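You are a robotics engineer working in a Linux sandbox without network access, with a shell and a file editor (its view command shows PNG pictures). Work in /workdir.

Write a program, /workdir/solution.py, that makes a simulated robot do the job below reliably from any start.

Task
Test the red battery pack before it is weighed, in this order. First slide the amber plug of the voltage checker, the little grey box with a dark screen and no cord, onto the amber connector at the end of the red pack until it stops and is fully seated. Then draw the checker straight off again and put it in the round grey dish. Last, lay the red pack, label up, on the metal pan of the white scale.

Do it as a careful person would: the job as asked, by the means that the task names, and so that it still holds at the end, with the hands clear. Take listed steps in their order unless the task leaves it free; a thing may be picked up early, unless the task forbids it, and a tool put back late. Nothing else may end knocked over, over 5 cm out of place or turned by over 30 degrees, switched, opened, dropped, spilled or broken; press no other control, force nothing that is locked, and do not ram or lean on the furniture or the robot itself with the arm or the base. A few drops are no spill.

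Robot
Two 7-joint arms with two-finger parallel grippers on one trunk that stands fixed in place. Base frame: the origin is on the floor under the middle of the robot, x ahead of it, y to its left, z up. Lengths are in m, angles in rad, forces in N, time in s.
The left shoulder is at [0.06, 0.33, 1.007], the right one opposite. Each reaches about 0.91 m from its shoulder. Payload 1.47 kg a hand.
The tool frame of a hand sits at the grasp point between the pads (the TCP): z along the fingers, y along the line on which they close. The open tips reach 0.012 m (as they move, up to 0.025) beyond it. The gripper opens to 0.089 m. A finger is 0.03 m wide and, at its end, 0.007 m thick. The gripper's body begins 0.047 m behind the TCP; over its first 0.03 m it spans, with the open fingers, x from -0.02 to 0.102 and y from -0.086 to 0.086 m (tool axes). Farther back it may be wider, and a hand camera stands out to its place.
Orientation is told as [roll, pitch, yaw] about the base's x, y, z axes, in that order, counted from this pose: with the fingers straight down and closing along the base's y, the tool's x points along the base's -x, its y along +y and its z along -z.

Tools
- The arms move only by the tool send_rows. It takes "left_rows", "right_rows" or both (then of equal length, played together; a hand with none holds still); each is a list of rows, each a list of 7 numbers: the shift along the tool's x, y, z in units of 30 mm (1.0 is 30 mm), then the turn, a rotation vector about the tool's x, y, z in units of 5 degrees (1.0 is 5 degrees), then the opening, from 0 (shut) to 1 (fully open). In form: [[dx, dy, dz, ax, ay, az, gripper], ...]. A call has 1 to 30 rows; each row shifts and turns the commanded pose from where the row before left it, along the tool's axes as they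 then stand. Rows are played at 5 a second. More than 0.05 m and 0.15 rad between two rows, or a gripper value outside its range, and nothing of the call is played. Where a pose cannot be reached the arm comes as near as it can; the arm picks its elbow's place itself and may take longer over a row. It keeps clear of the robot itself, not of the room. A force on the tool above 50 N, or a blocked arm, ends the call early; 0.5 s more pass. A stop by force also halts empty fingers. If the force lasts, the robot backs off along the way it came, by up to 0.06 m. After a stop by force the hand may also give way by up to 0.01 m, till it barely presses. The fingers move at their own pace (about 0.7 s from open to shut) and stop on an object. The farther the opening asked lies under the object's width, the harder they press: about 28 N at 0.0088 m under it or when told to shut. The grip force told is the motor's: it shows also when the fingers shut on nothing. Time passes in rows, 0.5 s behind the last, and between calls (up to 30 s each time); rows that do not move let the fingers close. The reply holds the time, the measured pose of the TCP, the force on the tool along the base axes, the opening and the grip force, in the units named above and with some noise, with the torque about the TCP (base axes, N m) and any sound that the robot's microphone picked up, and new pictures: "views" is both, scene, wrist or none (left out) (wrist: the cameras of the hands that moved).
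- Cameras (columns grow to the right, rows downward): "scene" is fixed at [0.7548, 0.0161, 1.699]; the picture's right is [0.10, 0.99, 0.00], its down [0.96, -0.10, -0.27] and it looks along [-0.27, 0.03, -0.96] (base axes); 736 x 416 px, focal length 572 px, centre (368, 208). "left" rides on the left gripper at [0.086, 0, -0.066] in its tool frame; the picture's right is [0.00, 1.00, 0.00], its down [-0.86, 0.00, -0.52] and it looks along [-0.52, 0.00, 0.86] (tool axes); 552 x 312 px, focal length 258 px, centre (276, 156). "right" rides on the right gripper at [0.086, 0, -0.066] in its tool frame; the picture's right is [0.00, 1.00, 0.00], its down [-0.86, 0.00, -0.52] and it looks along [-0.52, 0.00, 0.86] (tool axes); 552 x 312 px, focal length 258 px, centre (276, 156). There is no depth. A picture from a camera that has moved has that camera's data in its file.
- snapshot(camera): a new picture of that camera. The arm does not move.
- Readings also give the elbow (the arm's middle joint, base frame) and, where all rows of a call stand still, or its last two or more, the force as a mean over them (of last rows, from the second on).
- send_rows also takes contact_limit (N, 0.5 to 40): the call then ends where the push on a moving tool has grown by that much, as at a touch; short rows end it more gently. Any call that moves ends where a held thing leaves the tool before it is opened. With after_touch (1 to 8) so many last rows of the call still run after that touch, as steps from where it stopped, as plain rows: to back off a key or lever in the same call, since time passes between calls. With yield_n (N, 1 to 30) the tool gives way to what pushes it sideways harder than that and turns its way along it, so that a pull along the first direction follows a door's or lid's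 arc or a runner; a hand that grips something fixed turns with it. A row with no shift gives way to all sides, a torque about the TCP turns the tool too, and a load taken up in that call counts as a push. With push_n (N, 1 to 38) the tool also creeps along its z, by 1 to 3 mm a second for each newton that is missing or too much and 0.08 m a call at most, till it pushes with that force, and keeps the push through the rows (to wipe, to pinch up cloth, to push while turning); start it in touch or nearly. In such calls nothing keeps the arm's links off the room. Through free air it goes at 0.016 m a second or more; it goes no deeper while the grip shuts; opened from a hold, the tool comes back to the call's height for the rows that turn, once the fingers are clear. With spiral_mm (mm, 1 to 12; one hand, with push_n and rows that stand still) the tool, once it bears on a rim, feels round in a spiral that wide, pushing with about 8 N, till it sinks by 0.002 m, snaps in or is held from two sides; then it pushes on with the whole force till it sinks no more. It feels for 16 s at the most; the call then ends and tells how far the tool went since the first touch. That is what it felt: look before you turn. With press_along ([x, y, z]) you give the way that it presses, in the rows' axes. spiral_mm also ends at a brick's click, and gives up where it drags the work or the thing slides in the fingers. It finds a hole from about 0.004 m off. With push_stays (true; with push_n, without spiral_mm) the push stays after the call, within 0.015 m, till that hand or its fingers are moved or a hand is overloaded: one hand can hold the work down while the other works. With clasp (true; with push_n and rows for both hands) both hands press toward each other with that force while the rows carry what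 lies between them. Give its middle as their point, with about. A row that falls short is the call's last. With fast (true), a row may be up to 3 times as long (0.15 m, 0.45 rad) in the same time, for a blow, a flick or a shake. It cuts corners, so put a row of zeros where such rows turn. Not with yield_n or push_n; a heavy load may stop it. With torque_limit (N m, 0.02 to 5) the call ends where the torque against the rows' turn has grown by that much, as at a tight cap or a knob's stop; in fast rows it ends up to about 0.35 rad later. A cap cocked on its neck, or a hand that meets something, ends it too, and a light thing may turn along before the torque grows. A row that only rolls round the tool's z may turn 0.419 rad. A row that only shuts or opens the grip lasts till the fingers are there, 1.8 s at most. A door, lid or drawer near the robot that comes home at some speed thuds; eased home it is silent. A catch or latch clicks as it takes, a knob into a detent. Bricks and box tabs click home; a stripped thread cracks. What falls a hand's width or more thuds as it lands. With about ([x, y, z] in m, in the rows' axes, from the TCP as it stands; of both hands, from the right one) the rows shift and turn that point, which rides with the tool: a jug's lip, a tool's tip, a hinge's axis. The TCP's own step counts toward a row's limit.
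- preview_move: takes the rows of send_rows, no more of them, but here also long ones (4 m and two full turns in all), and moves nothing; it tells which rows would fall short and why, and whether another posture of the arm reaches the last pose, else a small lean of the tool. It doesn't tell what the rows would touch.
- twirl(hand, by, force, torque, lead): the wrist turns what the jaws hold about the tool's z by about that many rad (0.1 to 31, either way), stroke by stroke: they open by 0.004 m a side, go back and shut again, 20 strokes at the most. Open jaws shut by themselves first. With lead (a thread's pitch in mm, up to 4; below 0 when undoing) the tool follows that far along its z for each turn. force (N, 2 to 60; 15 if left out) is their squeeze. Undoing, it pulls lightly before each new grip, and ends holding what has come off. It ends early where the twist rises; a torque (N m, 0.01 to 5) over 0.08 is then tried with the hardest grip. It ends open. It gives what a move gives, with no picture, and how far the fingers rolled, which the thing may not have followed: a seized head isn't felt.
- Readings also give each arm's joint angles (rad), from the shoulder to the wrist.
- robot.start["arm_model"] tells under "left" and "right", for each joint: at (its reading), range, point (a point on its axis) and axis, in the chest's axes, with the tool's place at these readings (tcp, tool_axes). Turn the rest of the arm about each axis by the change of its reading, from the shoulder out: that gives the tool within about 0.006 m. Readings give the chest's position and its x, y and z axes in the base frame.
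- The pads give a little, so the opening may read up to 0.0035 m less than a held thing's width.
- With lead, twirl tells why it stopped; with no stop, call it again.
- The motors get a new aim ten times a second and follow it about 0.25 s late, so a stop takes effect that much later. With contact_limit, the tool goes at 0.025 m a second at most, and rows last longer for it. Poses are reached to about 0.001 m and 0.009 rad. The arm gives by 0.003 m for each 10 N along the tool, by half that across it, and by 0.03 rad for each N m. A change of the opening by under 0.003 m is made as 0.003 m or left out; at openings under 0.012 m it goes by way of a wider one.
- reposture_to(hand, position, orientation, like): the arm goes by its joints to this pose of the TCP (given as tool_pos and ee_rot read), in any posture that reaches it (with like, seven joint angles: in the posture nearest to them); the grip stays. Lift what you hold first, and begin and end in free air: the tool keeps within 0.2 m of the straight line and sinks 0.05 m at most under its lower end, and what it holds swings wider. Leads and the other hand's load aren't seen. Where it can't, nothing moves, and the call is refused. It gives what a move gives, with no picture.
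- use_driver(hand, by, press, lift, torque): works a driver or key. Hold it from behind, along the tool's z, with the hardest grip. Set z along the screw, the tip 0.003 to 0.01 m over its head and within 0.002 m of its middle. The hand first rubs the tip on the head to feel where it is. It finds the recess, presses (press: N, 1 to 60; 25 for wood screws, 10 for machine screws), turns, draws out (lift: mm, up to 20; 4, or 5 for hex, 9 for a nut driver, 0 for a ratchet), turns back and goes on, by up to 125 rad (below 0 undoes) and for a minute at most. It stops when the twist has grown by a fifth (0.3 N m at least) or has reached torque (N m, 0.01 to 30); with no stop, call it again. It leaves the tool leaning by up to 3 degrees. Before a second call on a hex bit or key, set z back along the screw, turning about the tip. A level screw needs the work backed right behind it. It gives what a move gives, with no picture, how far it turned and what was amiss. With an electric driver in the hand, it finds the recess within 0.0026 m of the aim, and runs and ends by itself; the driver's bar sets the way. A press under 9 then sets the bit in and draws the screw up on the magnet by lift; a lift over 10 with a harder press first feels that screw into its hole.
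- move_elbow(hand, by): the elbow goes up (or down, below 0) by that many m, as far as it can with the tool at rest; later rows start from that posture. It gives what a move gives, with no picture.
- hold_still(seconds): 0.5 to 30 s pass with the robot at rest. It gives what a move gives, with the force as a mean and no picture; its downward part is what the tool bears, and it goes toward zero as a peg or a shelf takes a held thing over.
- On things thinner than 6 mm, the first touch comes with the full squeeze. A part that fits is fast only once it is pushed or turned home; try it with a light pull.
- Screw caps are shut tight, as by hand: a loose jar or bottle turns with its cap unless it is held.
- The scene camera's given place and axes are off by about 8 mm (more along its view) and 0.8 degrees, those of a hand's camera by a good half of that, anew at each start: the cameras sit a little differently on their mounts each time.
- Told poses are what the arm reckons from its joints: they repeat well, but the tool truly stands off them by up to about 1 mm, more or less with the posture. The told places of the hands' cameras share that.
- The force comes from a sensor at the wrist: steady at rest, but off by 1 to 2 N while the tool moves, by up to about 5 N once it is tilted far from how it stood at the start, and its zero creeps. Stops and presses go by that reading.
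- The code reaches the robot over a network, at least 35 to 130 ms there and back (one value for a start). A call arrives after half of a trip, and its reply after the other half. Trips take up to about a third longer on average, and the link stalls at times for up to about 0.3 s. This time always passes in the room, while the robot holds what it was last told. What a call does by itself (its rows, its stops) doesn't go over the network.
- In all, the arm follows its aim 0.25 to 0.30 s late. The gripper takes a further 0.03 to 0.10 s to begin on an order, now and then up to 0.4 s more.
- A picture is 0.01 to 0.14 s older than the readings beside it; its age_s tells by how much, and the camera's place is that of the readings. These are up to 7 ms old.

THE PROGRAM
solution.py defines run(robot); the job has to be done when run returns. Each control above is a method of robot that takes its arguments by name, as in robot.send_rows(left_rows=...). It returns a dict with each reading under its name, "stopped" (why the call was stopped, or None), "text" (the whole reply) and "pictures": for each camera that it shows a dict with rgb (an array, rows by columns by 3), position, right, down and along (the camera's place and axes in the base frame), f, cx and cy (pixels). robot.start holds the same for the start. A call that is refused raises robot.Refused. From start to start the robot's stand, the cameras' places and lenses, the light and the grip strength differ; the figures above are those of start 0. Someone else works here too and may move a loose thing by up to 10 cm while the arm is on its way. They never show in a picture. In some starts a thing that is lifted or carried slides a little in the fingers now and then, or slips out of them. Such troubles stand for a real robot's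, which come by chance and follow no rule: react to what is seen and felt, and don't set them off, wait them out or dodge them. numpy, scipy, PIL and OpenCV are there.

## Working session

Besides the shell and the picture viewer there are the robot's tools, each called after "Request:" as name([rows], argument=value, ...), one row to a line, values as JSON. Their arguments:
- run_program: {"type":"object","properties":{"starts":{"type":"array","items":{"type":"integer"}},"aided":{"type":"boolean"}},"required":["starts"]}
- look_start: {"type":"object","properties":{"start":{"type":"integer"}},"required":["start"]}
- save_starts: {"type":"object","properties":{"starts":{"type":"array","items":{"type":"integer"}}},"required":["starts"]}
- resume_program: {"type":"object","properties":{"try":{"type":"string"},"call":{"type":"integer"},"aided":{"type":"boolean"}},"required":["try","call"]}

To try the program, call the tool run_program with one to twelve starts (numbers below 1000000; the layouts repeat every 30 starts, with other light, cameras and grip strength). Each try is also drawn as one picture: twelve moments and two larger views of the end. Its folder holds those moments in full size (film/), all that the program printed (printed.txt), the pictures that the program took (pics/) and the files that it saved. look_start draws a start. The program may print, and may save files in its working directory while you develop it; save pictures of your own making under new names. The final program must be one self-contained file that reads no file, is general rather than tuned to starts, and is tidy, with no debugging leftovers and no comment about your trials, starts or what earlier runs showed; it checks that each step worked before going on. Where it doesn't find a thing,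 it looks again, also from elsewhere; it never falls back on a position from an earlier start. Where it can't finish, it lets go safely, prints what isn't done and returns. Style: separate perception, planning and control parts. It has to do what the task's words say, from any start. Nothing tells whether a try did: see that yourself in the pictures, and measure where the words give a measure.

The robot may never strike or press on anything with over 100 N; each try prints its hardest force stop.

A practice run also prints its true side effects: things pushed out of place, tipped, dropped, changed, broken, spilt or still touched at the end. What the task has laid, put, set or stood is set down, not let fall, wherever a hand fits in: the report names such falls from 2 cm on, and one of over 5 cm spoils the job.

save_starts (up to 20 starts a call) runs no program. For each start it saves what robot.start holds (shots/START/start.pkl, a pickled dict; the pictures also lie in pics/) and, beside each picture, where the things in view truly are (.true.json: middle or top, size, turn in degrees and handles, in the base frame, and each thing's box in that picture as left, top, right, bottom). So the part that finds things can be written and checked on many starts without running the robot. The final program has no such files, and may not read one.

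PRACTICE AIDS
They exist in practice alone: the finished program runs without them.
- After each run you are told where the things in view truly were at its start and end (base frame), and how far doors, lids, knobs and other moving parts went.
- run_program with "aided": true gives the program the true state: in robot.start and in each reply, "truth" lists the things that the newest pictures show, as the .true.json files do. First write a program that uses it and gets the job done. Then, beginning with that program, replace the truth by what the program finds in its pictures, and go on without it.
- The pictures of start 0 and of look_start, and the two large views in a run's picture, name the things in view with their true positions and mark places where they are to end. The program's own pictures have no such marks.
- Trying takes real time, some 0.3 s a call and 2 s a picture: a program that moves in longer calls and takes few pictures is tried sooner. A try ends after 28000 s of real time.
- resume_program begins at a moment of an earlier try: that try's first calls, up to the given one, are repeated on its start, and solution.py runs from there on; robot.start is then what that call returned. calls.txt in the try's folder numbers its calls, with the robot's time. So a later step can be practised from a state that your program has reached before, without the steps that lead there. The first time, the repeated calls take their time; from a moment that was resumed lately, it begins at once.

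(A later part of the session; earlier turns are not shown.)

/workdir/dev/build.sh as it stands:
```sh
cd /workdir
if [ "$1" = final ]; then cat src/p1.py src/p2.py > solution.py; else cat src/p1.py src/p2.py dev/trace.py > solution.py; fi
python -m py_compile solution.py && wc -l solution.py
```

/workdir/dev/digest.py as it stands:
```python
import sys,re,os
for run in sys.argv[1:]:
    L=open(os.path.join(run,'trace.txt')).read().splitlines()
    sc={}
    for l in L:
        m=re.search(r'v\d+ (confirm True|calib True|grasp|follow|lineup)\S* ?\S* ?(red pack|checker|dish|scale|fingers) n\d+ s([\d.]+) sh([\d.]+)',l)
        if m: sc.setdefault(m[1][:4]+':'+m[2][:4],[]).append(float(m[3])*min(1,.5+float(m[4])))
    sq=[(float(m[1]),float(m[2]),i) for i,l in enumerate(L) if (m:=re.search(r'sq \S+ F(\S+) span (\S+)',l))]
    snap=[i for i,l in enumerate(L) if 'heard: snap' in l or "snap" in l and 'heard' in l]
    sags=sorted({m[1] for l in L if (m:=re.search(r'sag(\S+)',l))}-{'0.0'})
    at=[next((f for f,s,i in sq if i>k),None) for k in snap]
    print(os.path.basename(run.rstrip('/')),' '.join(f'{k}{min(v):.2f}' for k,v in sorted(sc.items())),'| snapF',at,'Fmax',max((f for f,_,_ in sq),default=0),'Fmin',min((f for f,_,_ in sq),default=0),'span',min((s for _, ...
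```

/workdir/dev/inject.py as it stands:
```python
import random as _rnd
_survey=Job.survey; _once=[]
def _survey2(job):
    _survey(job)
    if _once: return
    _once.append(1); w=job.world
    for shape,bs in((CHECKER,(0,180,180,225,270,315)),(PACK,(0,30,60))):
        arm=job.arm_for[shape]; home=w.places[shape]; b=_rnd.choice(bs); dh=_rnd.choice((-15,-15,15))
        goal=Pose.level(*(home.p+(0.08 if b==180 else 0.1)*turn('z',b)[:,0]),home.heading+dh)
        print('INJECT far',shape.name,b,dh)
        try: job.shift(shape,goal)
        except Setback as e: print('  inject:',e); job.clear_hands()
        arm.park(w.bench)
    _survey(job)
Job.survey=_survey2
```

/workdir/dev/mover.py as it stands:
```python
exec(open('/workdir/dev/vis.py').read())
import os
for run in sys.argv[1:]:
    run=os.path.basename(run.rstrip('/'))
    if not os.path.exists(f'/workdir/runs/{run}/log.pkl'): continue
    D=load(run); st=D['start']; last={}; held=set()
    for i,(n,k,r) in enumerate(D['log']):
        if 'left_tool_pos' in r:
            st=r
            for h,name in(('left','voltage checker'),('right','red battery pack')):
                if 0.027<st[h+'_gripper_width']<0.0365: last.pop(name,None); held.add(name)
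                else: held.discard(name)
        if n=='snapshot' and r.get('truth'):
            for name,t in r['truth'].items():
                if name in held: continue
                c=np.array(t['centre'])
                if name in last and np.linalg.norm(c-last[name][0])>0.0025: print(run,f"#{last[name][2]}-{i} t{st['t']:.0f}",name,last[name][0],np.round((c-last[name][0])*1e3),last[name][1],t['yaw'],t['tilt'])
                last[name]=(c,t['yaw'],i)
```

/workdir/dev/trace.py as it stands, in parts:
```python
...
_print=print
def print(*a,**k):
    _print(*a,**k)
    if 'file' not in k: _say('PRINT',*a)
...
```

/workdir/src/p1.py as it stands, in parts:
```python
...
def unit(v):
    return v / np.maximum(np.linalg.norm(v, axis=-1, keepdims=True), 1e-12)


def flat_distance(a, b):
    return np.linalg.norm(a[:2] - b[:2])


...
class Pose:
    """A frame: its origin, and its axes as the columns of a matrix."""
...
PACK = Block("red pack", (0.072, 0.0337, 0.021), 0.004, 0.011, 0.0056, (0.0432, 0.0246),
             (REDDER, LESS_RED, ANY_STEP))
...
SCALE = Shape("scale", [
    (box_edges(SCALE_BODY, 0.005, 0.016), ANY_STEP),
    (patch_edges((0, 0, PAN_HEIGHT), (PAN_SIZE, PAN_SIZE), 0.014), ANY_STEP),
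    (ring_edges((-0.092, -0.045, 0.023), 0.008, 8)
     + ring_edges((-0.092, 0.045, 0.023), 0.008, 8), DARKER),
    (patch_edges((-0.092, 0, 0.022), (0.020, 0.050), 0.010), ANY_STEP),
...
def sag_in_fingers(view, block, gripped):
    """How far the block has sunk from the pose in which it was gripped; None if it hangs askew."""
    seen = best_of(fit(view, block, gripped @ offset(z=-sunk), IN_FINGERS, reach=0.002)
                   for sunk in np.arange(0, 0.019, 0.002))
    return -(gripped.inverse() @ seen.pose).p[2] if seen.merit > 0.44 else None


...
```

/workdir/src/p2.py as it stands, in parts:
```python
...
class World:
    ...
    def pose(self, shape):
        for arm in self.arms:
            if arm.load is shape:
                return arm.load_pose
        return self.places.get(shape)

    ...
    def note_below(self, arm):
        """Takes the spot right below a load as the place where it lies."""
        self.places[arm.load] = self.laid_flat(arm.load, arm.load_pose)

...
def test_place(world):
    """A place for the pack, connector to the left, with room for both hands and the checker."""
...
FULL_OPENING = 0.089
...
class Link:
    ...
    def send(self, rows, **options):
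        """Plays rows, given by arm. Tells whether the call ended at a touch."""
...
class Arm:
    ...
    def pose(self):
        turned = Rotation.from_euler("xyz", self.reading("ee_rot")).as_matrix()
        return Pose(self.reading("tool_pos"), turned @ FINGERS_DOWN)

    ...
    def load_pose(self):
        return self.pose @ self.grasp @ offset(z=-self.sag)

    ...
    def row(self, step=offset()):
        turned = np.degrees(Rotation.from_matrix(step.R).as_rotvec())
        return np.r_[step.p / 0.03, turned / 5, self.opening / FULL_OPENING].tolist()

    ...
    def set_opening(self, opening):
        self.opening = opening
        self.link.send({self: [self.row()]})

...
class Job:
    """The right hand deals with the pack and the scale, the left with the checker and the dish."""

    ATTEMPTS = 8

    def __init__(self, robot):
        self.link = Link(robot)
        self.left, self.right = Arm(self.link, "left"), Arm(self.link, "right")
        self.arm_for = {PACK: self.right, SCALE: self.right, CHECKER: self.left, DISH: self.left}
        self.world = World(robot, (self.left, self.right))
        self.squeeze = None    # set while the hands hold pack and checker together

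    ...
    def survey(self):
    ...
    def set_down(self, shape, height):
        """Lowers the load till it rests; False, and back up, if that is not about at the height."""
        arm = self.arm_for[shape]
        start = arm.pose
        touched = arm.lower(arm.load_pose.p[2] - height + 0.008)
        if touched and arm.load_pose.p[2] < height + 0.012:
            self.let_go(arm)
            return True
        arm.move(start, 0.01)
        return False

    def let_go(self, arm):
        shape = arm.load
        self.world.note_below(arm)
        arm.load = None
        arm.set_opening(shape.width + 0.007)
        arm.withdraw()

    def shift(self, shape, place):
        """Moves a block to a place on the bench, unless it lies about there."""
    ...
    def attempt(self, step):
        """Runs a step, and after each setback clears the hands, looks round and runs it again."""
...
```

```bash
cd /workdir && python dev/digest.py runs/023*; grep -v " sq \|preview" runs/023_start0/trace.txt | grep -A75 "INJECT far red" | cut -c1-200 | grep -v "locate\|dish\|scale n"; grep -h "try_pick" runs/023*/trace.txt | awk '{print $5,$6,$7,$8}' | sort | uniq -c
```

```text
023_start0 cali:fing0.91 conf:chec0.67 conf:dish0.64 conf:red 0.71 conf:scal0.79 foll:chec0.49 foll:red 0.64 gras:chec0.61 gras:red 0.65 line:red 0.72 | snapF [17.5] Fmax 22.7 Fmin -7.0 span 86.3 ['0.247'] sags ['1.5', '3.0', '4.1'] false 0
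023_start2 cali:fing0.93 conf:chec0.70 conf:dish0.67 conf:red 0.80 conf:scal0.66 foll:chec0.66 foll:red 0.74 gras:chec0.77 gras:red 0.69 line:red 0.74 | snapF [16.4] Fmax 21.5 Fmin -6.3 span 85.3 ['0.231'] sags [] false 0
023_start3 cali:fing0.95 conf:chec0.58 conf:dish0.59 conf:red 0.73 conf:scal0.68 foll:chec0.52 foll:red 0.67 gras:chec0.68 gras:red 0.65 line:red 0.69 | snapF [15.5] Fmax 20.3 Fmin -8.3 span 89.8 ['0.289'] sags [] false 1
023_start6 cali:fing0.91 conf:chec0.70 conf:dish0.62 conf:red 0.77 conf:scal0.78 foll:chec0.58 foll:red 0.71 gras:chec0.70 gras:red 0.67 line:red 0.69 | snapF [16.5] Fmax 22.2 Fmin -7.6 span 86.6 ['0.236'] sags ['1.9', '3.7'] false 0
  55.6 PRINT INJECT far red pack 60 -15
  55.6 # 41 shift red pack (767.4 87.3 749.9 h165.0 p0.0 r0.0)
  55.6 # 57 try_pick red pack (0, -40)
  62.0     v13 confirm True red pack n1 s0.86 sh1.00 (717.2 0.5 749.7 h-179.9 p-0.0 r-0.0) d (0.3 0.2 0.0 h0.1 p-0.0 r-0.0) err [ 0.7  0.5 -0.3] tilt90 yaw-90.0
  68.0     v14 confirm True red pack n1 s0.81 sh0.81 (717.2 0.2 749.7 h-179.7 p-0.0 r-0.0) d (-0.0 0.3 0.0 h0.2 p-0.0 r-0.0) err [ 0.7  0.2 -0.3] tilt90 yaw-90.0
  69.4     v15 grasp red pack n1 s0.81 sh0.56 (717.2 -0.2 750.8 h-179.4 p-0.9 r-0.1) d (0.0 0.3 1.1 h0.3 p-0.9 r-0.0) err [-0.3 -0.2  0.9] tilt90 yaw-90.0
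  69.4 # 65 carry red pack (767.4 87.3 749.9 h165.0 p0.0 r0.0)
  71.7     v16 follow sag0.0 red pack n10 s0.82 sh0.56 (717.7 -0.3 763.1 h-179.4 p-1.5 r-0.2) d (0.1 0.0 -0.0 h0.1 p-0.5 r-0.0) err [ 0.2 -0.4  1.2] tilt90 yaw-90.0
  73.3     v17 follow sag0.0 red pack n10 s0.80 sh0.56 (733.5 29.0 761.3 h175.6 p-1.4 r0.2) d (0.1 0.1 -0.1 h0.2 p-0.5 r-0.0) err [0.1 0.4 1.4] tilt90 yaw-95.0
  74.8     v18 follow sag0.0 red pack n10 s0.81 sh0.56 (750.7 58.2 761.8 h170.3 p-1.5 r0.2) d (0.1 0.1 -0.1 h0.2 p-0.4 r-0.0) err [-0.8  0.2  1. ] tilt90 yaw-100.0
  76.5     v19 follow sag0.0 red pack n10 s0.82 sh0.56 (767.7 85.9 762.3 h165.6 p-1.5 r-0.2) d (0.1 0.0 4.0 h0.2 p-0.5 r-0.0) err [-0.6 -0.7  0.5] tilt90 yaw-105.0
  76.5 # 74 set_down red pack 0.7499028806394593
  79.2   # 75 send_rows stopped: stopped in row 9 (right hand): the force on the tool changed by as much as was asked; the commanded pose now lies on the row's line, as far along as t heard: None
  87.5 # 80 survey
 100.3     v21 confirm True red pack n41 s0.89 sh1.00 (768.5 87.2 749.7 h164.8 p-0.0 r-0.0) d (-0.1 0.0 0.0 h-0.0 p-0.0 r-0.0) err [ 0.2  0.7 -0.3] tilt90 yaw-105.0
 109.8     v23 confirm True checker n41 s0.86 sh1.00 (715.7 169.6 749.7 h13.7 p-0.0 r0.0) d (-1.4 0.2 0.0 h-0.3 p-0.0 r0.0) err [-0.4 -0.2 -0.3] tilt90 yaw-76.0
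 112.7 # 97 plug_in
 112.7 # 97 shift checker (609.2 61.3 749.7 h-90.0 p0.0 r0.0)
 112.7 # 98 try_pick checker (180, 0)
 116.0     v24 confirm True checker n1 s0.84 sh1.00 (716.2 170.1 749.7 h13.9 p-0.0 r0.0) d (0.6 0.3 -0.0 h0.2 p-0.0 r0.0) err [ 0.1  0.3 -0.3] tilt90 yaw-76.0
 121.3     v25 confirm True checker n1 s0.78 sh1.00 (716.1 169.9 749.7 h14.4 p-0.0 r0.0) d (-0.2 -0.2 -0.0 h0.4 p-0.0 r0.0) err [-0.1  0.1 -0.3] tilt90 yaw-76.0
 122.8     v26 grasp checker n1 s0.84 sh0.70 (715.9 170.5 749.6 h14.3 p-0.2 r-0.1) d (-0.1 -0.0 -0.1 h0.0 p-0.2 r0.0) err [-0.3 -0.3 -0.4] tilt90 yaw-76.0
 122.8 # 106 carry checker (609.2 61.3 749.7 h-90.0 p0.0 r0.0)
 125.2     v27 follow sag0.0 checker n10 s0.86 sh0.70 (716.2 171.3 759.6 h14.1 p-0.1 r-0.1) d (-0.1 -0.0 1.9 h-0.2 p0.0 r0.0) err [ 0.  -0.5 -0.4] tilt90 yaw-76.0
 126.9     v28 follow sag0.0 checker n10 s0.94 sh0.70 (693.1 148.5 761.4 h-6.9 p-0.2 r0.3) d (-0.1 0.0 4.0 h-0.1 p0.1 r0.0) err [ 0.1 -0.1 -0.6] tilt90 yaw-97.0
 128.7     v29 follow sag1.5 checker n10 s0.93 sh0.70 (673.7 126.9 758.5 h-27.3 p-0.5 r-0.0) d (-0.1 0.0 -1.5 h0.0 p-0.6 r-0.0) err [ 0.2 -0.4  2.5] tilt92 yaw-117.0
 131.7     v30 follow sag4.1 checker n10 s0.88 sh0.70 (652.1 104.9 758.2 h-48.3 p-2.2 r0.3) d (-0.1 0.1 -0.1 h0.1 p-1.7 r-0.0) err [-0.6 -0.9  0.3] tilt92 yaw-138.0
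 134.7     v31 follow sag4.1 checker n10 s0.84 sh0.70 (630.2 83.6 760.9 h-68.9 p-1.9 r-0.2) d (-0.1 0.1 -4.2 h-0.0 p-1.7 r0.0) err [ 0.  -0.   1.1] tilt92 yaw-159.0
 136.6     v32 follow sag4.1 checker n10 s0.83 sh0.70 (609.1 61.1 760.1 h-90.2 p-2.1 r-0.1) d (-0.2 -0.0 0.0 h-0.0 p-1.9 r0.0) err [-0.9 -0.9  0.3] tilt92 yaw-180.0
 136.6 # 121 set_down checker 0.7497044598872641
 139.0   # 122 send_rows stopped: stopped in row 7 (left hand): the force on the tool changed by as much as was asked; the commanded pose now lies on the row's line, as far along as th heard: None
 147.1 # 127 shift red pack (609.2 -50.0 749.7 h90.0 p0.0 r0.0)
 147.1 # 143 try_pick red pack (0, -40)
 155.0     v33 confirm True red pack n1 s0.89 sh1.00 (768.4 86.9 749.7 h165.0 p-0.0 r-0.0) d (0.0 0.3 0.0 h0.2 p-0.0 r-0.0) err [ 0.1  0.4 -0.3] tilt90 yaw-105.0
 160.4     v34 confirm True red pack n1 s0.81 sh0.81 (768.1 86.8 749.7 h165.0 p-0.0 r-0.0) d (0.2 0.2 0.0 h0.0 p-0.0 r-0.0) err [-0.2  0.2 -0.3] tilt90 yaw-105.0
 162.2     v35 grasp red pack n1 s0.81 sh0.56 (768.0 86.9 751.2 h165.5 p-0.6 r0.1) d (0.2 0.4 1.5 h0.4 p-0.6 r-0.0) err [-0.3  0.3  1.2] tilt90 yaw-105.0
 162.2 # 151 carry red pack (609.2 -50.0 749.7 h90.0 p0.0 r0.0)
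 164.7     v36 follow sag0.0 red pack n10 s0.81 sh0.56 (768.1 87.3 775.9 h165.7 p-1.0 r-0.0) d (0.1 0.0 5.8 h0.1 p-0.4 r-0.0) err [-0.3 -0.4  1. ] tilt90 yaw-105.0
 166.2 PRINT Setback: the red pack slipped out of the fingers
 166.2 # 155 clear_hands
 166.7   # 156 send_rows stopped: stopped in row 1 (right hand): the held thing left the tool; the commanded pose is now the measured one heard: None
 166.7 PRINT Setback: a move was stopped: stopped in row 1 (right hand): the held thing left the tool; the commanded pose is now the measured one
 166.7 # 156 clear_hands
 169.6 # 158 survey
 185.8     v38 confirm True red pack n41 s0.91 sh1.00 (741.6 69.9 749.7 h163.9 p-0.0 r-0.0) d (0.0 -0.3 0.0 h0.0 p-0.0 r-0.0) err [ 0.3  0.4 -0.3] tilt90 yaw-106.0
 194.5     v40 confirm True checker n41 s0.79 sh1.00 (609.3 60.9 749.7 h-90.1 p0.0 r-0.0) d (0.7 -0.0 0.0 h0.1 p0.0 r-0.0) err [-0.7 -0.1 -0.3] tilt90 yaw180.0
 198.2 # 176 plug_in
 198.2 # 176 shift checker (609.3 61.3 749.7 h-90.0 p0.0 r0.0)
 199.2 # 177 shift red pack (609.3 -50.0 749.7 h90.0 p0.0 r0.0)
 199.2 # 184 try_pick red pack (0, -32)
 204.7     v41 confirm True red pack n1 s0.94 sh1.00 (741.2 69.2 749.7 h164.1 p0.0 r-0.0) d (0.3 0.7 -0.0 h0.1 p0.0 r-0.0) err [-0.1 -0.3 -0.3] tilt90 yaw-106.0
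 210.1     v42 confirm True red pack n1 s0.80 sh0.83 (741.3 69.5 749.7 h164.1 p-0.0 r-0.0) d (-0.1 -0.3 0.0 h0.1 p-0.0 r-0.0) err [ 0.   0.  -0.3] tilt90 yaw-106.0
 211.5     v43 grasp red pack n1 s0.78 sh0.56 (741.1 68.6 750.1 h164.6 p-0.8 r0.3) d (-0.0 0.4 0.4 h0.6 p-0.8 r-0.0) err [-0.2  0.1  0.2] tilt90 yaw-106.0
 211.5 # 192 carry red pack (609.3 -50.0 749.7 h90.0 p0.0 r0.0)
 214.1     v44 follow sag0.0 red pack n10 s0.78 sh0.56 (740.7 68.2 773.8 h164.7 p-1.3 r-0.2) d (0.0 -0.0 0.0 h0.2 p-0.4 r-0.0) err [-0.6 -0.3 -0. ] tilt90 yaw-106.0
 215.6     v45 follow sag0.0 red pack n10 s0.78 sh0.56 (719.0 49.4 774.7 h152.3 p-1.0 r-0.2) d (0.1 -0.0 8.0 h0.2 p-0.5 r-0.0) err [-0.9 -0.1  0.8] tilt90 yaw-118.0
 217.1   # 198 send_rows stopped: stopped in row 3 (right hand): the held thing left the tool; the commanded pose is now the measured one heard: None
 217.1 PRINT Setback: the red pack slipped out of the fingers
 217.1 # 198 clear_hands
 220.0 # 200 survey
      1 checker (0, 0) 
      4 checker (0, 12.0) 
      9 checker (180, 0) 
      1 red pack (0, -24)
      5 red pack (0, -32)
      2 red pack (0, -40)
      1 red pack (0, -8)
      4 red pack (0, 12.0)
```

View /workdir/runs/023_start0/film.png

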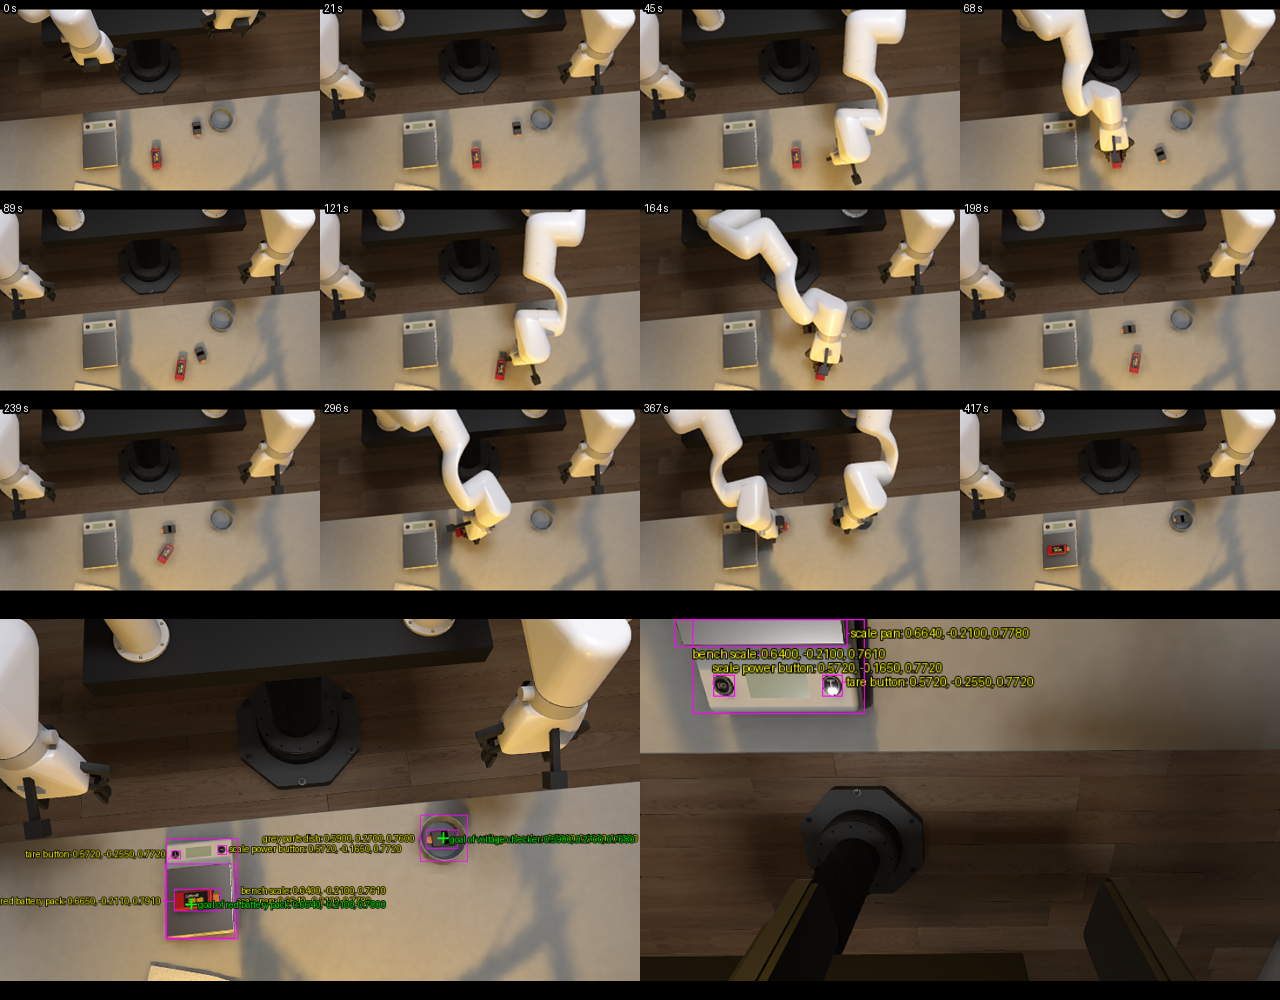

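```bash
cd /workdir && python - <<'E'
s=open('src/p2.py').read()
s=s.replace('''                world.note_below(arm)
                arm.load = None
        squeeze''','''                self.let_go(arm)
        squeeze''')
s=s.replace("        arm.set_opening(shape.width + 0.007)\n","        arm.set_opening(min(FULL_OPENING, max(arm.width, shape.width) + 0.007))\n")
s=s.replace("ATTEMPTS = 8","ATTEMPTS = 10")
open('src/p2.py','w').write(s)
s=open('src/p1.py').read()
s=s.replace("seen.merit > 0.44","seen.merit > 0.4")
open('src/p1.py','w').write(s)
E
cat > dev/inject_catch.py <<'E'
import random as _rnd
def _run(robot):
    job=Job(robot); job.survey(); w=job.world; arm=job.right
    job.shift(PACK,test_place(w))
    ml=Arm.move_load; st={'n':0}
    def ml2(a,goal,stride=0.02):
        c=w.pose(SCALE).p; at=_rnd.uniform(0.064,0.088)
        if st['n']<1 and a.load is PACK and flat_distance(goal.p,c)<at<flat_distance(a.load_pose.p,c):
            st['n']+=1; d=unit((goal.p-a.load_pose.p)*(1,1,0)); p=c-d*at; p[2]=goal.p[2]
            ml(a,Pose(p,goal.R)); print('INJECT catch at',round(at*1e3))
            a.opening=0.040; rows=[a.row()]*2; a.opening=0.0; rows+=[a.row()]*3
            job.link.send({a:rows}); goal=Pose(p+d*0.033,goal.R)
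        ml(a,goal,stride)
    Arm.move_load=ml2
    try: _print(job.attempt(job.weigh_pack))
    finally: Arm.move_load=ml
E
cp dev/inject_catch.py dev/inject.py; sh dev/build.sh
```

```text
1317 solution.py
```

Request:
run_program(starts=[0,1,2,3,4,5], aided=true)

```text
start 0: the program ran to its end; ended at 145 s after 113 calls; force stops 0; side effects: none; picture: runs/024_start0/film.png
truly, at the start (base frame, m): red battery pack middle [0.711, 0.0, 0.76], turned -90.0 degrees; voltage checker middle [0.621, 0.17, 0.756], turned -90.0 degrees; grey parts dish middle [0.59, 0.27, 0.76], turned -90.0 degrees; scale pan top [0.664, -0.21, 0.78], turned -90.0 degrees; scale power button middle [0.572, -0.165, 0.772], slid to -0.0 (shut 0.0, open 0.002); tare button middle [0.572, -0.255, 0.772], slid to -0.0 (shut 0.0, open 0.002); bench scale middle [0.64, -0.21, 0.761], turned -90.0 degrees; scale pan middle [0.664, -0.21, 0.778], slid to 0.0001 (shut -0.001, open 0.004)
truly, at the end (base frame, m): red battery pack middle [0.664, -0.21, 0.791], turned 177.0 degrees; voltage checker middle [0.621, 0.17, 0.756], turned -90.0 degrees; grey parts dish middle [0.59, 0.27, 0.76], turned -90.0 degrees; scale pan top [0.664, -0.21, 0.78], turned -90.0 degrees; tare button middle [0.572, -0.255, 0.772], slid to -0.0 (shut 0.0, open 0.002); scale power button middle [0.572, -0.165, 0.772], slid to -0.0 (shut 0.0, open 0.002); bench scale middle [0.64, -0.21, 0.761], turned -90.0 degrees; scale pan middle [0.664, -0.21, 0.778], slid to 0.0003 (shut -0.001, open 0.004)
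truly, parts that move: scale power button slides from 0 (shut) to 2 (open) mm: -0 at the start, -0 to -0 on the way, -0 at the end; tare button slides from 0 (shut) to 2 (open) mm: -0 at the start, -0 to -0 on the way, -0 at the end; scale pan slides from -1 (shut) to 4 (open) mm: 0.1 at the start, 0.1 to 0.4 on the way, 0.3 at the end; pliers handle turns from 0 (shut) to 35 (open) degrees: -0 at the start, -0 to -0 on the way, -0 at the end
INJECT catch at 87
Setback: the red pack slipped out of the fingers
True

start 1: the program ran to its end; ended at 1035 s after 600 calls; force stops 0; side effects: none; picture: runs/024_start1/film.png
truly, at the start (base frame, m): red battery pack middle [0.711, -0.1, 0.76], turned -90.0 degrees; voltage checker middle [0.621, 0.07, 0.756], turned -90.0 degrees; grey parts dish middle [0.59, 0.17, 0.76], turned -90.0 degrees; scale pan top [0.664, -0.31, 0.78], turned -90.0 degrees; scale power button middle [0.572, -0.265, 0.772], slid to -0.0 (shut 0.0, open 0.002); tare button middle [0.572, -0.355, 0.772], slid to -0.0 (shut 0.0, open 0.002); bench scale middle [0.64, -0.31, 0.761], turned -90.0 degrees; scale pan middle [0.664, -0.31, 0.778], slid to 0.0001 (shut -0.001, open 0.004)
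truly, at the end (base frame, m): red battery pack middle [0.653, -0.201, 0.769], turned -171.0 degrees; voltage checker middle [0.621, 0.07, 0.756], turned -90.0 degrees; grey parts dish middle [0.59, 0.17, 0.76], turned -90.0 degrees; scale pan top [0.664, -0.31, 0.78], turned -90.0 degrees; scale power button middle [0.572, -0.265, 0.772], slid to -0.0 (shut 0.0, open 0.002); scale pan middle [0.664, -0.31, 0.778], slid to 0.0001 (shut -0.001, open 0.004); bench scale middle [0.64, -0.31, 0.761], turned -90.0 degrees; tare button middle [0.572, -0.355, 0.772], slid to -0.0 (shut 0.0, open 0.002)
truly, parts that move: scale power button slides from 0 (shut) to 2 (open) mm: -0 at the start, -0 to -0 on the way, -0 at the end; tare button slides from 0 (shut) to 2 (open) mm: -0 at the start, -0 to -0 on the way, -0 at the end; scale pan slides from -1 (shut) to 4 (open) mm: 0.1 at the start, 0.1 to 0.1 on the way, 0.1 at the end; pliers handle turns from 0 (shut) to 35 (open) degrees: -0 at the start, -0 to -0 on the way, -0 at the end
INJECT catch at 74
Setback: the red pack slipped out of the fingers
Setback: the red pack could not be gripped
Setback: the red pack could not be gripped
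Setback: the red pack could not be gripped
Setback: the red pack could not be gripped
Setback: the red pack could not be gripped
Setback: the red pack could not be gripped
Setback: the red pack could not be gripped
Setback: the red pack could not be gripped
Setback: the red pack could not be gripped
False

start 2: the program ran to its end; ended at 135 s after 120 calls; force stops 0; side effects: none; picture: runs/024_start2/film.png
truly, at the start (base frame, m): red battery pack middle [0.711, -0.05, 0.76], turned -90.0 degrees; voltage checker middle [0.621, 0.12, 0.756], turned -90.0 degrees; grey parts dish middle [0.59, 0.22, 0.76], turned -90.0 degrees; scale pan top [0.664, -0.26, 0.78], turned -90.0 degrees; scale power button middle [0.572, -0.215, 0.772], slid to -0.0 (shut 0.0, open 0.002); tare button middle [0.572, -0.305, 0.772], slid to -0.0 (shut 0.0, open 0.002); bench scale middle [0.64, -0.26, 0.761], turned -90.0 degrees; scale pan middle [0.664, -0.26, 0.778], slid to 0.0001 (shut -0.001, open 0.004)
truly, at the end (base frame, m): red battery pack middle [0.67, -0.286, 0.791], turned -179.0 degrees; voltage checker middle [0.621, 0.12, 0.756], turned -90.0 degrees; grey parts dish middle [0.59, 0.22, 0.76], turned -90.0 degrees; scale pan top [0.667, -0.285, 0.78], turned -90.0 degrees; tare button middle [0.576, -0.33, 0.772], slid to -0.0 (shut 0.0, open 0.002); scale power button middle [0.575, -0.24, 0.772], slid to -0.0 (shut 0.0, open 0.002); bench scale middle [0.643, -0.285, 0.761], turned -90.0 degrees; scale pan middle [0.667, -0.285, 0.778], slid to 0.0003 (shut -0.001, open 0.004)
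truly, parts that move: scale power button slides from 0 (shut) to 2 (open) mm: -0 at the start, -0 to -0 on the way, -0 at the end; tare button slides from 0 (shut) to 2 (open) mm: -0 at the start, -0 to -0 on the way, -0 at the end; scale pan slides from -1 (shut) to 4 (open) mm: 0.1 at the start, 0.1 to 1.3 on the way, 0.3 at the end; motor bell turns from 0 (shut) to 360 (open) degrees: 0 at the start, 0 to 0 on the way, 0 at the end; pliers handle turns from 0 (shut) to 35 (open) degrees: -0 at the start, -0 to -0 on the way, -0 at the end
INJECT catch at 72
Setback: the red pack has slid too far in the fingers
True

start 3: the program ran to its end; ended at 144 s after 118 calls; force stops 0; side effects: none; picture: runs/024_start3/film.png
truly, at the start (base frame, m): red battery pack middle [0.711, 0.0, 0.76], turned -90.0 degrees; voltage checker middle [0.621, 0.17, 0.756], turned -90.0 degrees; grey parts dish middle [0.59, 0.27, 0.76], turned -90.0 degrees; scale pan top [0.664, -0.21, 0.78], turned -90.0 degrees; scale power button middle [0.572, -0.165, 0.772], slid to -0.0 (shut 0.0, open 0.002); tare button middle [0.572, -0.255, 0.772], slid to -0.0 (shut 0.0, open 0.002); bench scale middle [0.64, -0.21, 0.761], turned -90.0 degrees; scale pan middle [0.664, -0.21, 0.778], slid to 0.0001 (shut -0.001, open 0.004)
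truly, at the end (base frame, m): red battery pack middle [0.665, -0.21, 0.791], turned 180.0 degrees; voltage checker middle [0.621, 0.17, 0.756], turned -90.0 degrees; grey parts dish middle [0.59, 0.27, 0.76], turned -90.0 degrees; scale pan top [0.664, -0.21, 0.78], turned -90.0 degrees; tare button middle [0.572, -0.255, 0.772], slid to -0.0 (shut 0.0, open 0.002); scale power button middle [0.572, -0.165, 0.772], slid to -0.0 (shut 0.0, open 0.002); bench scale middle [0.64, -0.21, 0.761], turned -90.0 degrees; scale pan middle [0.664, -0.21, 0.778], slid to 0.0003 (shut -0.001, open 0.004)
truly, parts that move: scale power button slides from 0 (shut) to 2 (open) mm: -0 at the start, -0 to -0 on the way, -0 at the end; tare button slides from 0 (shut) to 2 (open) mm: -0 at the start, -0 to -0 on the way, -0 at the end; scale pan slides from -1 (shut) to 4 (open) mm: 0.1 at the start, 0.1 to 0.4 on the way, 0.3 at the end; motor bell turns from 0 (shut) to 360 (open) degrees: 0 at the start, 0 to 0 on the way, 0 at the end; pliers handle turns from 0 (shut) to 35 (open) degrees: -0 at the start, -0 to -0 on the way, -0 at the end
INJECT catch at 79
Setback: the red pack slipped out of the fingers
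True

start 4: the program crashed; ended at 47 s after 33 calls; force stops 0; side effects: pack red is still touched; picture: runs/024_start4/film.png
truly, at the start (base frame, m): red battery pack middle [0.711, -0.1, 0.76], turned -90.0 degrees; voltage checker middle [0.621, 0.07, 0.756], turned -90.0 degrees; grey parts dish middle [0.59, 0.17, 0.76], turned -90.0 degrees; scale pan top [0.664, -0.31, 0.78], turned -90.0 degrees; scale power button middle [0.572, -0.265, 0.772], slid to -0.0 (shut 0.0, open 0.002); tare button middle [0.572, -0.355, 0.772], slid to -0.0 (shut 0.0, open 0.002); bench scale middle [0.64, -0.31, 0.761], turned -90.0 degrees; scale pan middle [0.664, -0.31, 0.778], slid to 0.0001 (shut -0.001, open 0.004)
truly, at the end (base frame, m): red battery pack middle [0.661, -0.084, 0.76], turned -135.0 degrees; voltage checker middle [0.621, 0.07, 0.756], turned -90.0 degrees; grey parts dish middle [0.59, 0.17, 0.76], turned -90.0 degrees; scale pan top [0.664, -0.31, 0.78], turned -90.0 degrees; scale power button middle [0.572, -0.265, 0.772], slid to -0.0 (shut 0.0, open 0.002); scale pan middle [0.664, -0.31, 0.778], slid to 0.0001 (shut -0.001, open 0.004); bench scale middle [0.64, -0.31, 0.761], turned -90.0 degrees; spare radio receiver middle [0.92, -0.194, 0.763], turned -63.0 degrees; tare button middle [0.572, -0.355, 0.772], slid to -0.0 (shut 0.0, open 0.002); five-wire signal lead middle [0.907, -0.256, 0.757], turned -90.0 degrees; motor bell middle [0.936, -0.22, 0.925], turned to 0.0 degrees (shut 0.0, open 360.0); red propeller nut middle [0.936, -0.22, 0.947], turned -90.0 degrees; black battery lead middle [1.015, -0.033, 0.783]; red battery lead middle [1.017, -0.037, 0.785]; four-wire signal lead middle [0.957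, -0.319, 0.758], turned -90.0 degrees; white towel middle [1.072, -0.055, 0.754], its own corners [[0.99, 0.4, 0.753], [0.774, -0.41, 0.753], [1.152, -0.511, 0.753], [1.371, 0.299, 0.753]], 98% lying open
truly, parts that move: scale power button slides from 0 (shut) to 2 (open) mm: -0 at the start, -0 to -0 on the way, -0 at the end; tare button slides from 0 (shut) to 2 (open) mm: -0 at the start, -0 to -0 on the way, -0 at the end; scale pan slides from -1 (shut) to 4 (open) mm: 0.1 at the start, 0.1 to 0.1 on the way, 0.1 at the end; motor bell turns from 0 (shut) to 360 (open) degrees: 0 at the start, 0 to 0 on the way, 0 at the end; pliers handle turns from 0 (shut) to 35 (open) degrees: -0 at the start, -0 to -0 on the way, -0 at the end
Traceback (most recent call last):
  File "solution.py", line 1315, in run
    try: _run(_Proxy(robot))
         ~~~~^^^^^^^^^^^^^^^
  File "<string>", line 4, in _run
  File "solution.py", line 1293, in g
    r=f(self,*a,**k)
  File "solution.py", line 1086, in shift
    self.carry(shape, place)
    ~~~~~~~~~~^^^^^^^^^^^^^^
  File "solution.py", line 1293, in g
    r=f(self,*a,**k)
  File "solution.py", line 1061, in carry
    self.check_load(arm)
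    ~~~~~~~~~~~~~~~^^^^^
  File "solution.py", line 1049, in check_load
    raise Setback(f"the {arm.load.name} has slid too far in the fingers")
<run_path>.Setback: the red pack has slid too far in the fingers

start 5: the program crashed; ended at 47 s after 32 calls; force stops 0; side effects: pack red is still touched; picture: runs/024_start5/film.png
truly, at the start (base frame, m): red battery pack middle [0.711, -0.05, 0.76], turned -90.0 degrees; voltage checker middle [0.621, 0.12, 0.756], turned -90.0 degrees; grey parts dish middle [0.59, 0.22, 0.76], turned -90.0 degrees; scale pan top [0.664, -0.26, 0.78], turned -90.0 degrees; scale power button middle [0.572, -0.215, 0.772], slid to -0.0 (shut 0.0, open 0.002); tare button middle [0.572, -0.305, 0.772], slid to -0.0 (shut 0.0, open 0.002); bench scale middle [0.64, -0.26, 0.761], turned -90.0 degrees; scale pan middle [0.664, -0.26, 0.778], slid to 0.0001 (shut -0.001, open 0.004)
truly, at the end (base frame, m): red battery pack middle [0.685, -0.047, 0.76], turned -112.0 degrees; voltage checker middle [0.621, 0.12, 0.756], turned -90.0 degrees; grey parts dish middle [0.59, 0.22, 0.76], turned -90.0 degrees; scale pan top [0.664, -0.26, 0.78], turned -90.0 degrees; scale power button middle [0.572, -0.215, 0.772], slid to -0.0 (shut 0.0, open 0.002); scale pan middle [0.664, -0.26, 0.778], slid to 0.0001 (shut -0.001, open 0.004); bench scale middle [0.64, -0.26, 0.761], turned -90.0 degrees; spare radio receiver middle [0.92, -0.144, 0.763], turned -63.0 degrees; five-wire signal lead middle [0.907, -0.206, 0.757], turned -90.0 degrees; tare button middle [0.572, -0.305, 0.772], slid to -0.0 (shut 0.0, open 0.002); motor bell middle [0.936, -0.17, 0.925], turned to 0.0 degrees (shut 0.0, open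 360.0); red propeller nut middle [0.936, -0.17, 0.947], turned -90.0 degrees; long-nose pliers middle [0.945, 0.144, 0.759], turned -85.0 degrees; black battery lead middle [1.015, 0.017, 0.783]; red battery lead middle [1.017, 0.013, 0.785]; flight battery's amber socket middle [1.012, 0.06, 0.766], turned -28.0 degrees
truly, parts that move: scale power button slides from 0 (shut) to 2 (open) mm: -0 at the start, -0 to -0 on the way, -0 at the end; tare button slides from 0 (shut) to 2 (open) mm: -0 at the start, -0 to -0 on the way, -0 at the end; scale pan slides from -1 (shut) to 4 (open) mm: 0.1 at the start, 0.1 to 0.1 on the way, 0.1 at the end; motor bell turns from 0 (shut) to 360 (open) degrees: 0 at the start, 0 to 0 on the way, 0 at the end; motor bell turns from 0 (shut) to 360 (open) degrees: 0 at the start, 0 to 0 on the way, 0 at the end; motor bell turns from 0 (shut) to 360 (open) degrees: 0 at the start, 0 to 0 on the way, 0 at the end; pliers handle turns from 0 (shut) to 35 (open) degrees: -0 at the start, -0 to -0 on the way, -0 at the end
Traceback (most recent call last):
  File "solution.py", line 1315, in run
    try: _run(_Proxy(robot))
         ~~~~^^^^^^^^^^^^^^^
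  File "<string>", line 4, in _run
  File "solution.py", line 1293, in g
    r=f(self,*a,**k)
  File "solution.py", line 1086, in shift
    self.carry(shape, place)
    ~~~~~~~~~~^^^^^^^^^^^^^^
  File "solution.py", line 1293, in g
    r=f(self,*a,**k)
  File "solution.py", line 1061, in carry
    self.check_load(arm)
    ~~~~~~~~~~~~~~~^^^^^
  File "solution.py", line 1049, in check_load
    raise Setback(f"the {arm.load.name} has slid too far in the fingers")
<run_path>.Setback: the red pack has slid too far in the fingers
```

```bash
cd /workdir && grep -v " sq \|preview" runs/024_start1/trace.txt | grep -A52 "INJECT catch" | cut -c1-220 | grep -v "locate\|dish\|scale n"; grep -v " sq \|preview" runs/024_start2/trace.txt | grep -A22 "INJECT catch" | cut -c1-200; python dev/mover.py runs/024_start2
```

```text
  79.5 PRINT INJECT catch at 74
  81.6 PRINT Setback: the red pack slipped out of the fingers
  81.6 # 65 clear_hands
  85.7 # 68 survey
  99.8     v24 confirm True red pack n41 s0.56 sh1.00 (652.7 -204.7 749.3 h99.3 p0.0 r-0.0) d (3.5 -0.4 0.0 h0.4 p0.0 r-0.0) err [-1.2  1.7  2.3] tilt108 yaw-171.0
 107.9     v26 confirm True checker n41 s0.89 sh1.00 (616.9 70.5 749.3 h-0.2 p-0.0 r0.0) d (0.1 -0.1 0.0 h-0.1 p-0.0 r0.0) err [ 0.9  0.5 -0.7] tilt90 yaw-90.0
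 111.6 # 86 deliver red pack scale
 111.6 # 87 try_pick red pack (0, 0)
 115.2     v27 confirm False red pack n1 s0.33 sh1.00 (650.9 -201.2 749.3 h95.4 p0.0 r-0.0) d (3.8 1.2 -0.0 h-4.0 p0.0 r-0.0) err [-2.6  5.3  2.3] tilt108 yaw-171.0
 115.2     v28 confirm False red pack n41 s0.34 sh1.00 (650.9 -201.5 749.3 h95.3 p0.0 r-0.0) d (5.9 1.5 0.0 h-3.6 p0.0 r-0.0) err [-2.6  5.   2.3] tilt108 yaw-171.0
 121.0     v29 confirm True red pack n41 s0.58 sh1.00 (652.9 -205.0 749.3 h99.8 p0.0 r-0.0) d (3.6 -0.6 0.0 h0.7 p0.0 r-0.0) err [-1.   1.4  2.3] tilt108 yaw-171.0
 121.0 # 93 try_pick red pack (0, 0)
 126.9     v30 confirm False red pack n1 s0.33 sh1.00 (650.9 -201.4 749.3 h95.4 p0.0 r-0.0) d (3.9 1.3 -0.0 h-4.4 p0.0 r-0.0) err [-2.6  5.1  2.3] tilt108 yaw-171.0
 126.9     v31 confirm False red pack n41 s0.24 sh1.00 (653.0 -201.2 749.3 h99.9 p-0.0 r0.0) d (5.9 -0.5 0.0 h1.0 p-0.0 r0.0) err [-1.   5.2  2.3] tilt108 yaw-171.0
 132.7     v32 confirm True red pack n41 s0.56 sh1.00 (652.8 -205.2 749.3 h99.3 p0.0 r-0.0) d (3.8 -0.5 0.0 h0.5 p0.0 r-0.0) err [-1.1  1.2  2.3] tilt108 yaw-171.0
 132.7 # 99 try_pick red pack (0, 0)
 138.6     v33 confirm False red pack n1 s0.32 sh1.00 (650.5 -200.9 749.3 h95.0 p0.0 r-0.0) d (4.6 1.5 -0.0 h-4.3 p0.0 r-0.0) err [-3.   5.6  2.3] tilt108 yaw-171.0
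 138.6     v34 confirm False red pack n41 s0.19 sh1.00 (651.3 -202.6 749.3 h97.2 p0.0 r-0.0) d (5.1 1.1 0.0 h-2.0 p0.0 r-0.0) err [-2.3  3.9  2.3] tilt108 yaw-171.0
 144.4     v35 confirm True red pack n41 s0.53 sh1.00 (652.8 -205.2 749.3 h99.2 p0.0 r-0.0) d (3.6 -0.4 0.0 h0.2 p0.0 r-0.0) err [-1.1  1.2  2.3] tilt108 yaw-171.0
 144.4 # 105 try_pick red pack (0, 0)
 150.4     v36 confirm False red pack n1 s0.27 sh1.00 (653.4 -200.7 749.3 h100.5 p0.0 r0.0) d (4.4 -1.3 0.0 h1.3 p0.0 r0.0) err [-0.6  5.7  2.3] tilt108 yaw-171.0
 150.4     v37 confirm False red pack n41 s0.28 sh1.00 (651.4 -203.8 749.3 h95.6 p-0.0 r-0.0) d (3.9 1.7 0.0 h-3.6 p-0.0 r-0.0) err [-2.1  2.7  2.3] tilt108 yaw-171.0
 156.2     v38 confirm True red pack n41 s0.59 sh1.00 (652.3 -205.0 749.3 h99.7 p0.0 r-0.0) d (3.6 -0.6 0.0 h0.7 p0.0 r-0.0) err [-1.6  1.4  2.3] tilt108 yaw-171.0
 156.2 # 111 try_pick red pack (0, 0)
 162.0     v39 confirm False red pack n1 s0.32 sh1.00 (651.0 -201.1 749.3 h95.1 p0.0 r-0.0) d (4.0 0.6 0.0 h-4.6 p0.0 r-0.0) err [-2.5  5.3  2.3] tilt108 yaw-171.0
 162.0     v40 confirm False red pack n41 s0.35 sh1.00 (651.0 -201.3 749.3 h95.2 p0.0 r-0.0) d (6.2 2.0 0.0 h-3.7 p0.0 r-0.0) err [-2.5  5.1  2.3] tilt108 yaw-171.0
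 167.8     v41 confirm True red pack n41 s0.56 sh1.00 (653.0 -205.1 749.3 h99.4 p0.0 r-0.0) d (3.8 0.1 0.0 h0.5 p0.0 r-0.0) err [-0.9  1.4  2.3] tilt108 yaw-171.0
 167.8 # 117 try_pick red pack (0, 0)
 173.6     v42 confirm False red pack n1 s0.33 sh1.00 (651.0 -201.5 749.3 h95.3 p0.0 r-0.0) d (3.9 1.5 -0.0 h-4.1 p0.0 r-0.0) err [-2.6  5.   2.3] tilt108 yaw-171.0
 173.6     v43 confirm False red pack n41 s0.33 sh1.00 (651.0 -201.6 749.3 h95.3 p0.0 r-0.0) d (6.4 1.4 -0.0 h-3.8 p0.0 r-0.0) err [-2.5  4.9  2.3] tilt108 yaw-171.0
 179.4     v44 confirm True red pack n41 s0.58 sh1.00 (652.9 -205.1 749.3 h99.6 p0.0 r-0.0) d (3.3 -0.5 0.0 h0.6 p0.0 r-0.0) err [-1.   1.3  2.3] tilt108 yaw-171.0
 179.4 # 123 try_pick red pack (0, 0)
 185.3     v45 confirm False red pack n1 s0.33 sh1.00 (650.8 -201.4 749.3 h95.2 p0.0 r-0.0) d (4.1 1.4 -0.0 h-4.4 p0.0 r-0.0) err [-2.7  5.1  2.3] tilt108 yaw-171.0
 185.3     v46 confirm False red pack n41 s0.33 sh1.00 (650.8 -201.5 749.3 h95.2 p0.0 r-0.0) d (6.6 1.5 -0.0 h-3.8 p0.0 r-0.0) err [-2.7  5.   2.3] tilt108 yaw-171.0
 191.1     v47 confirm True red pack n41 s0.57 sh1.00 (653.1 -204.9 749.3 h100.2 p0.0 r-0.0) d (3.6 -0.8 0.0 h1.3 p0.0 r-0.0) err [-0.9  1.6  2.3] tilt108 yaw-171.0
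 191.1 PRINT Setback: the red pack could not be gripped
 191.1 # 128 clear_hands
 191.1 # 128 survey
  69.6 PRINT INJECT catch at 72
  72.9     v22 follow sag0.0 red pack n10 s0.08 sh0.76 (655.3 -220.8 795.8 h90.4 p-0.1 r-0.1) d (0.0 -0.2 2.4 h-0.0 p0.0 r0.0) err [  1.2 -22.3  47.8] tilt118 yaw-179.0
  72.9 PRINT Setback: the red pack has slid too far in the fingers
  72.9 # 66 clear_hands
  72.9 # 66 put_back right
  72.9 # 66 carry red pack (610.0 -49.2 749.8 h90.8 p0.0 r0.0)
  74.0     v23 follow sag0.0 red pack n10 s0.08 sh0.76 (656.1 -220.4 776.1 h90.6 p0.0 r0.1) d (-0.0 -0.1 -2.6 h0.0 p-0.0 r-0.0) err [  1.  -22.9  29.1] tilt118 yaw-179.0
  75.4   # 69 send_rows stopped: stopped in row 3 (right hand): the force on the tool changed by as much as was asked; the commanded pose now lies on the row's line, as far along as t heard: None
  79.0 # 72 survey
  83.2     glimpse {'red pack': array([ 0.6371, -0.2073]), 'checker': array([0.6038, 0.1124]), 'dish': array([0.5794, 0.2135]), 'scale': array([ 0.6484, -0.2988])}
  83.2 # 76 locate scale [ 0.6484 -0.2988  0.7498]
  89.6     v24 confirm True scale n11 s0.74 sh1.00 (668.8 -285.2 749.8 h-0.1 p-0.0 r-0.0) d (0.0 0.0 -0.0 h0.0 p-0.0 r-0.0) err [ 1.8 -0.2 -0.2] tilt0 yaw-90.0
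  89.6 # 79 locate red pack [ 0.6371 -0.2073  0.7498]
  91.6     v25 confirm True red pack n42 s0.95 sh1.00 (656.0 -200.8 766.1 h89.7 p30.3 r-1.6) d (-0.6 -0.0 0.9 h-0.1 p0.7 r-0.4) err [ 2.  -5.1 19.3] tilt120 yaw-180.0
  94.6 # 83 locate dish [0.5794 0.2135 0.7498]
  96.7     v26 confirm True dish n6 s0.71 sh1.00 (590.5 218.6 749.8 h-0.0 p-0.0 r-0.0) d (0.1 0.0 0.0 h-0.0 p-0.0 r-0.0) err [ 0.5 -1.4 -0.2] tilt0 yaw-90.0
  96.7 # 86 locate checker [0.6038 0.1124 0.7498]
  98.7     v27 confirm True checker n41 s0.94 sh1.00 (616.1 118.7 749.8 h-0.2 p-0.0 r-0.0) d (0.2 0.1 0.0 h-0.0 p-0.0 r-0.0) err [ 0.1 -1.3 -0.2] tilt90 yaw-90.0
 101.9 # 90 deliver red pack scale
 101.9 # 91 try_pick red pack (180, 0)
 106.6     v28 confirm True red pack n2 s0.86 sh1.00 (655.1 -200.4 767.9 h90.8 p30.1 r-1.2) d (-0.6 0.8 1.8 h0.9 p-0.1 r-0.1) err [ 1.  -4.7 21.1] tilt120 yaw-180.0
 111.8     v29 confirm True red pack n2 s0.86 sh1.00 (654.9 -200.6 768.3 h90.3 p29.8 r-1.3) d (-0.4 0.2 0.2 h-0.4 p-0.3 r0.1) err [ 0.9 -4.9 21.5] tilt120 yaw-180.0
 112.9     v30 grasp red pack n1 s0.79 sh0.78 (654.5 -200.7 768.0 h91.1 p29.8 r-0.9) d (0.1 0.0 -0.2 h0.1 p-0.0 r-0.0) err [ 0.4 -5.9 20.3] tilt120 yaw-179.0
024_start2 #61-65 t73 bench scale [ 0.64  -0.26   0.761] [  4. -24.   0.] -90.0 -90.0 0
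```

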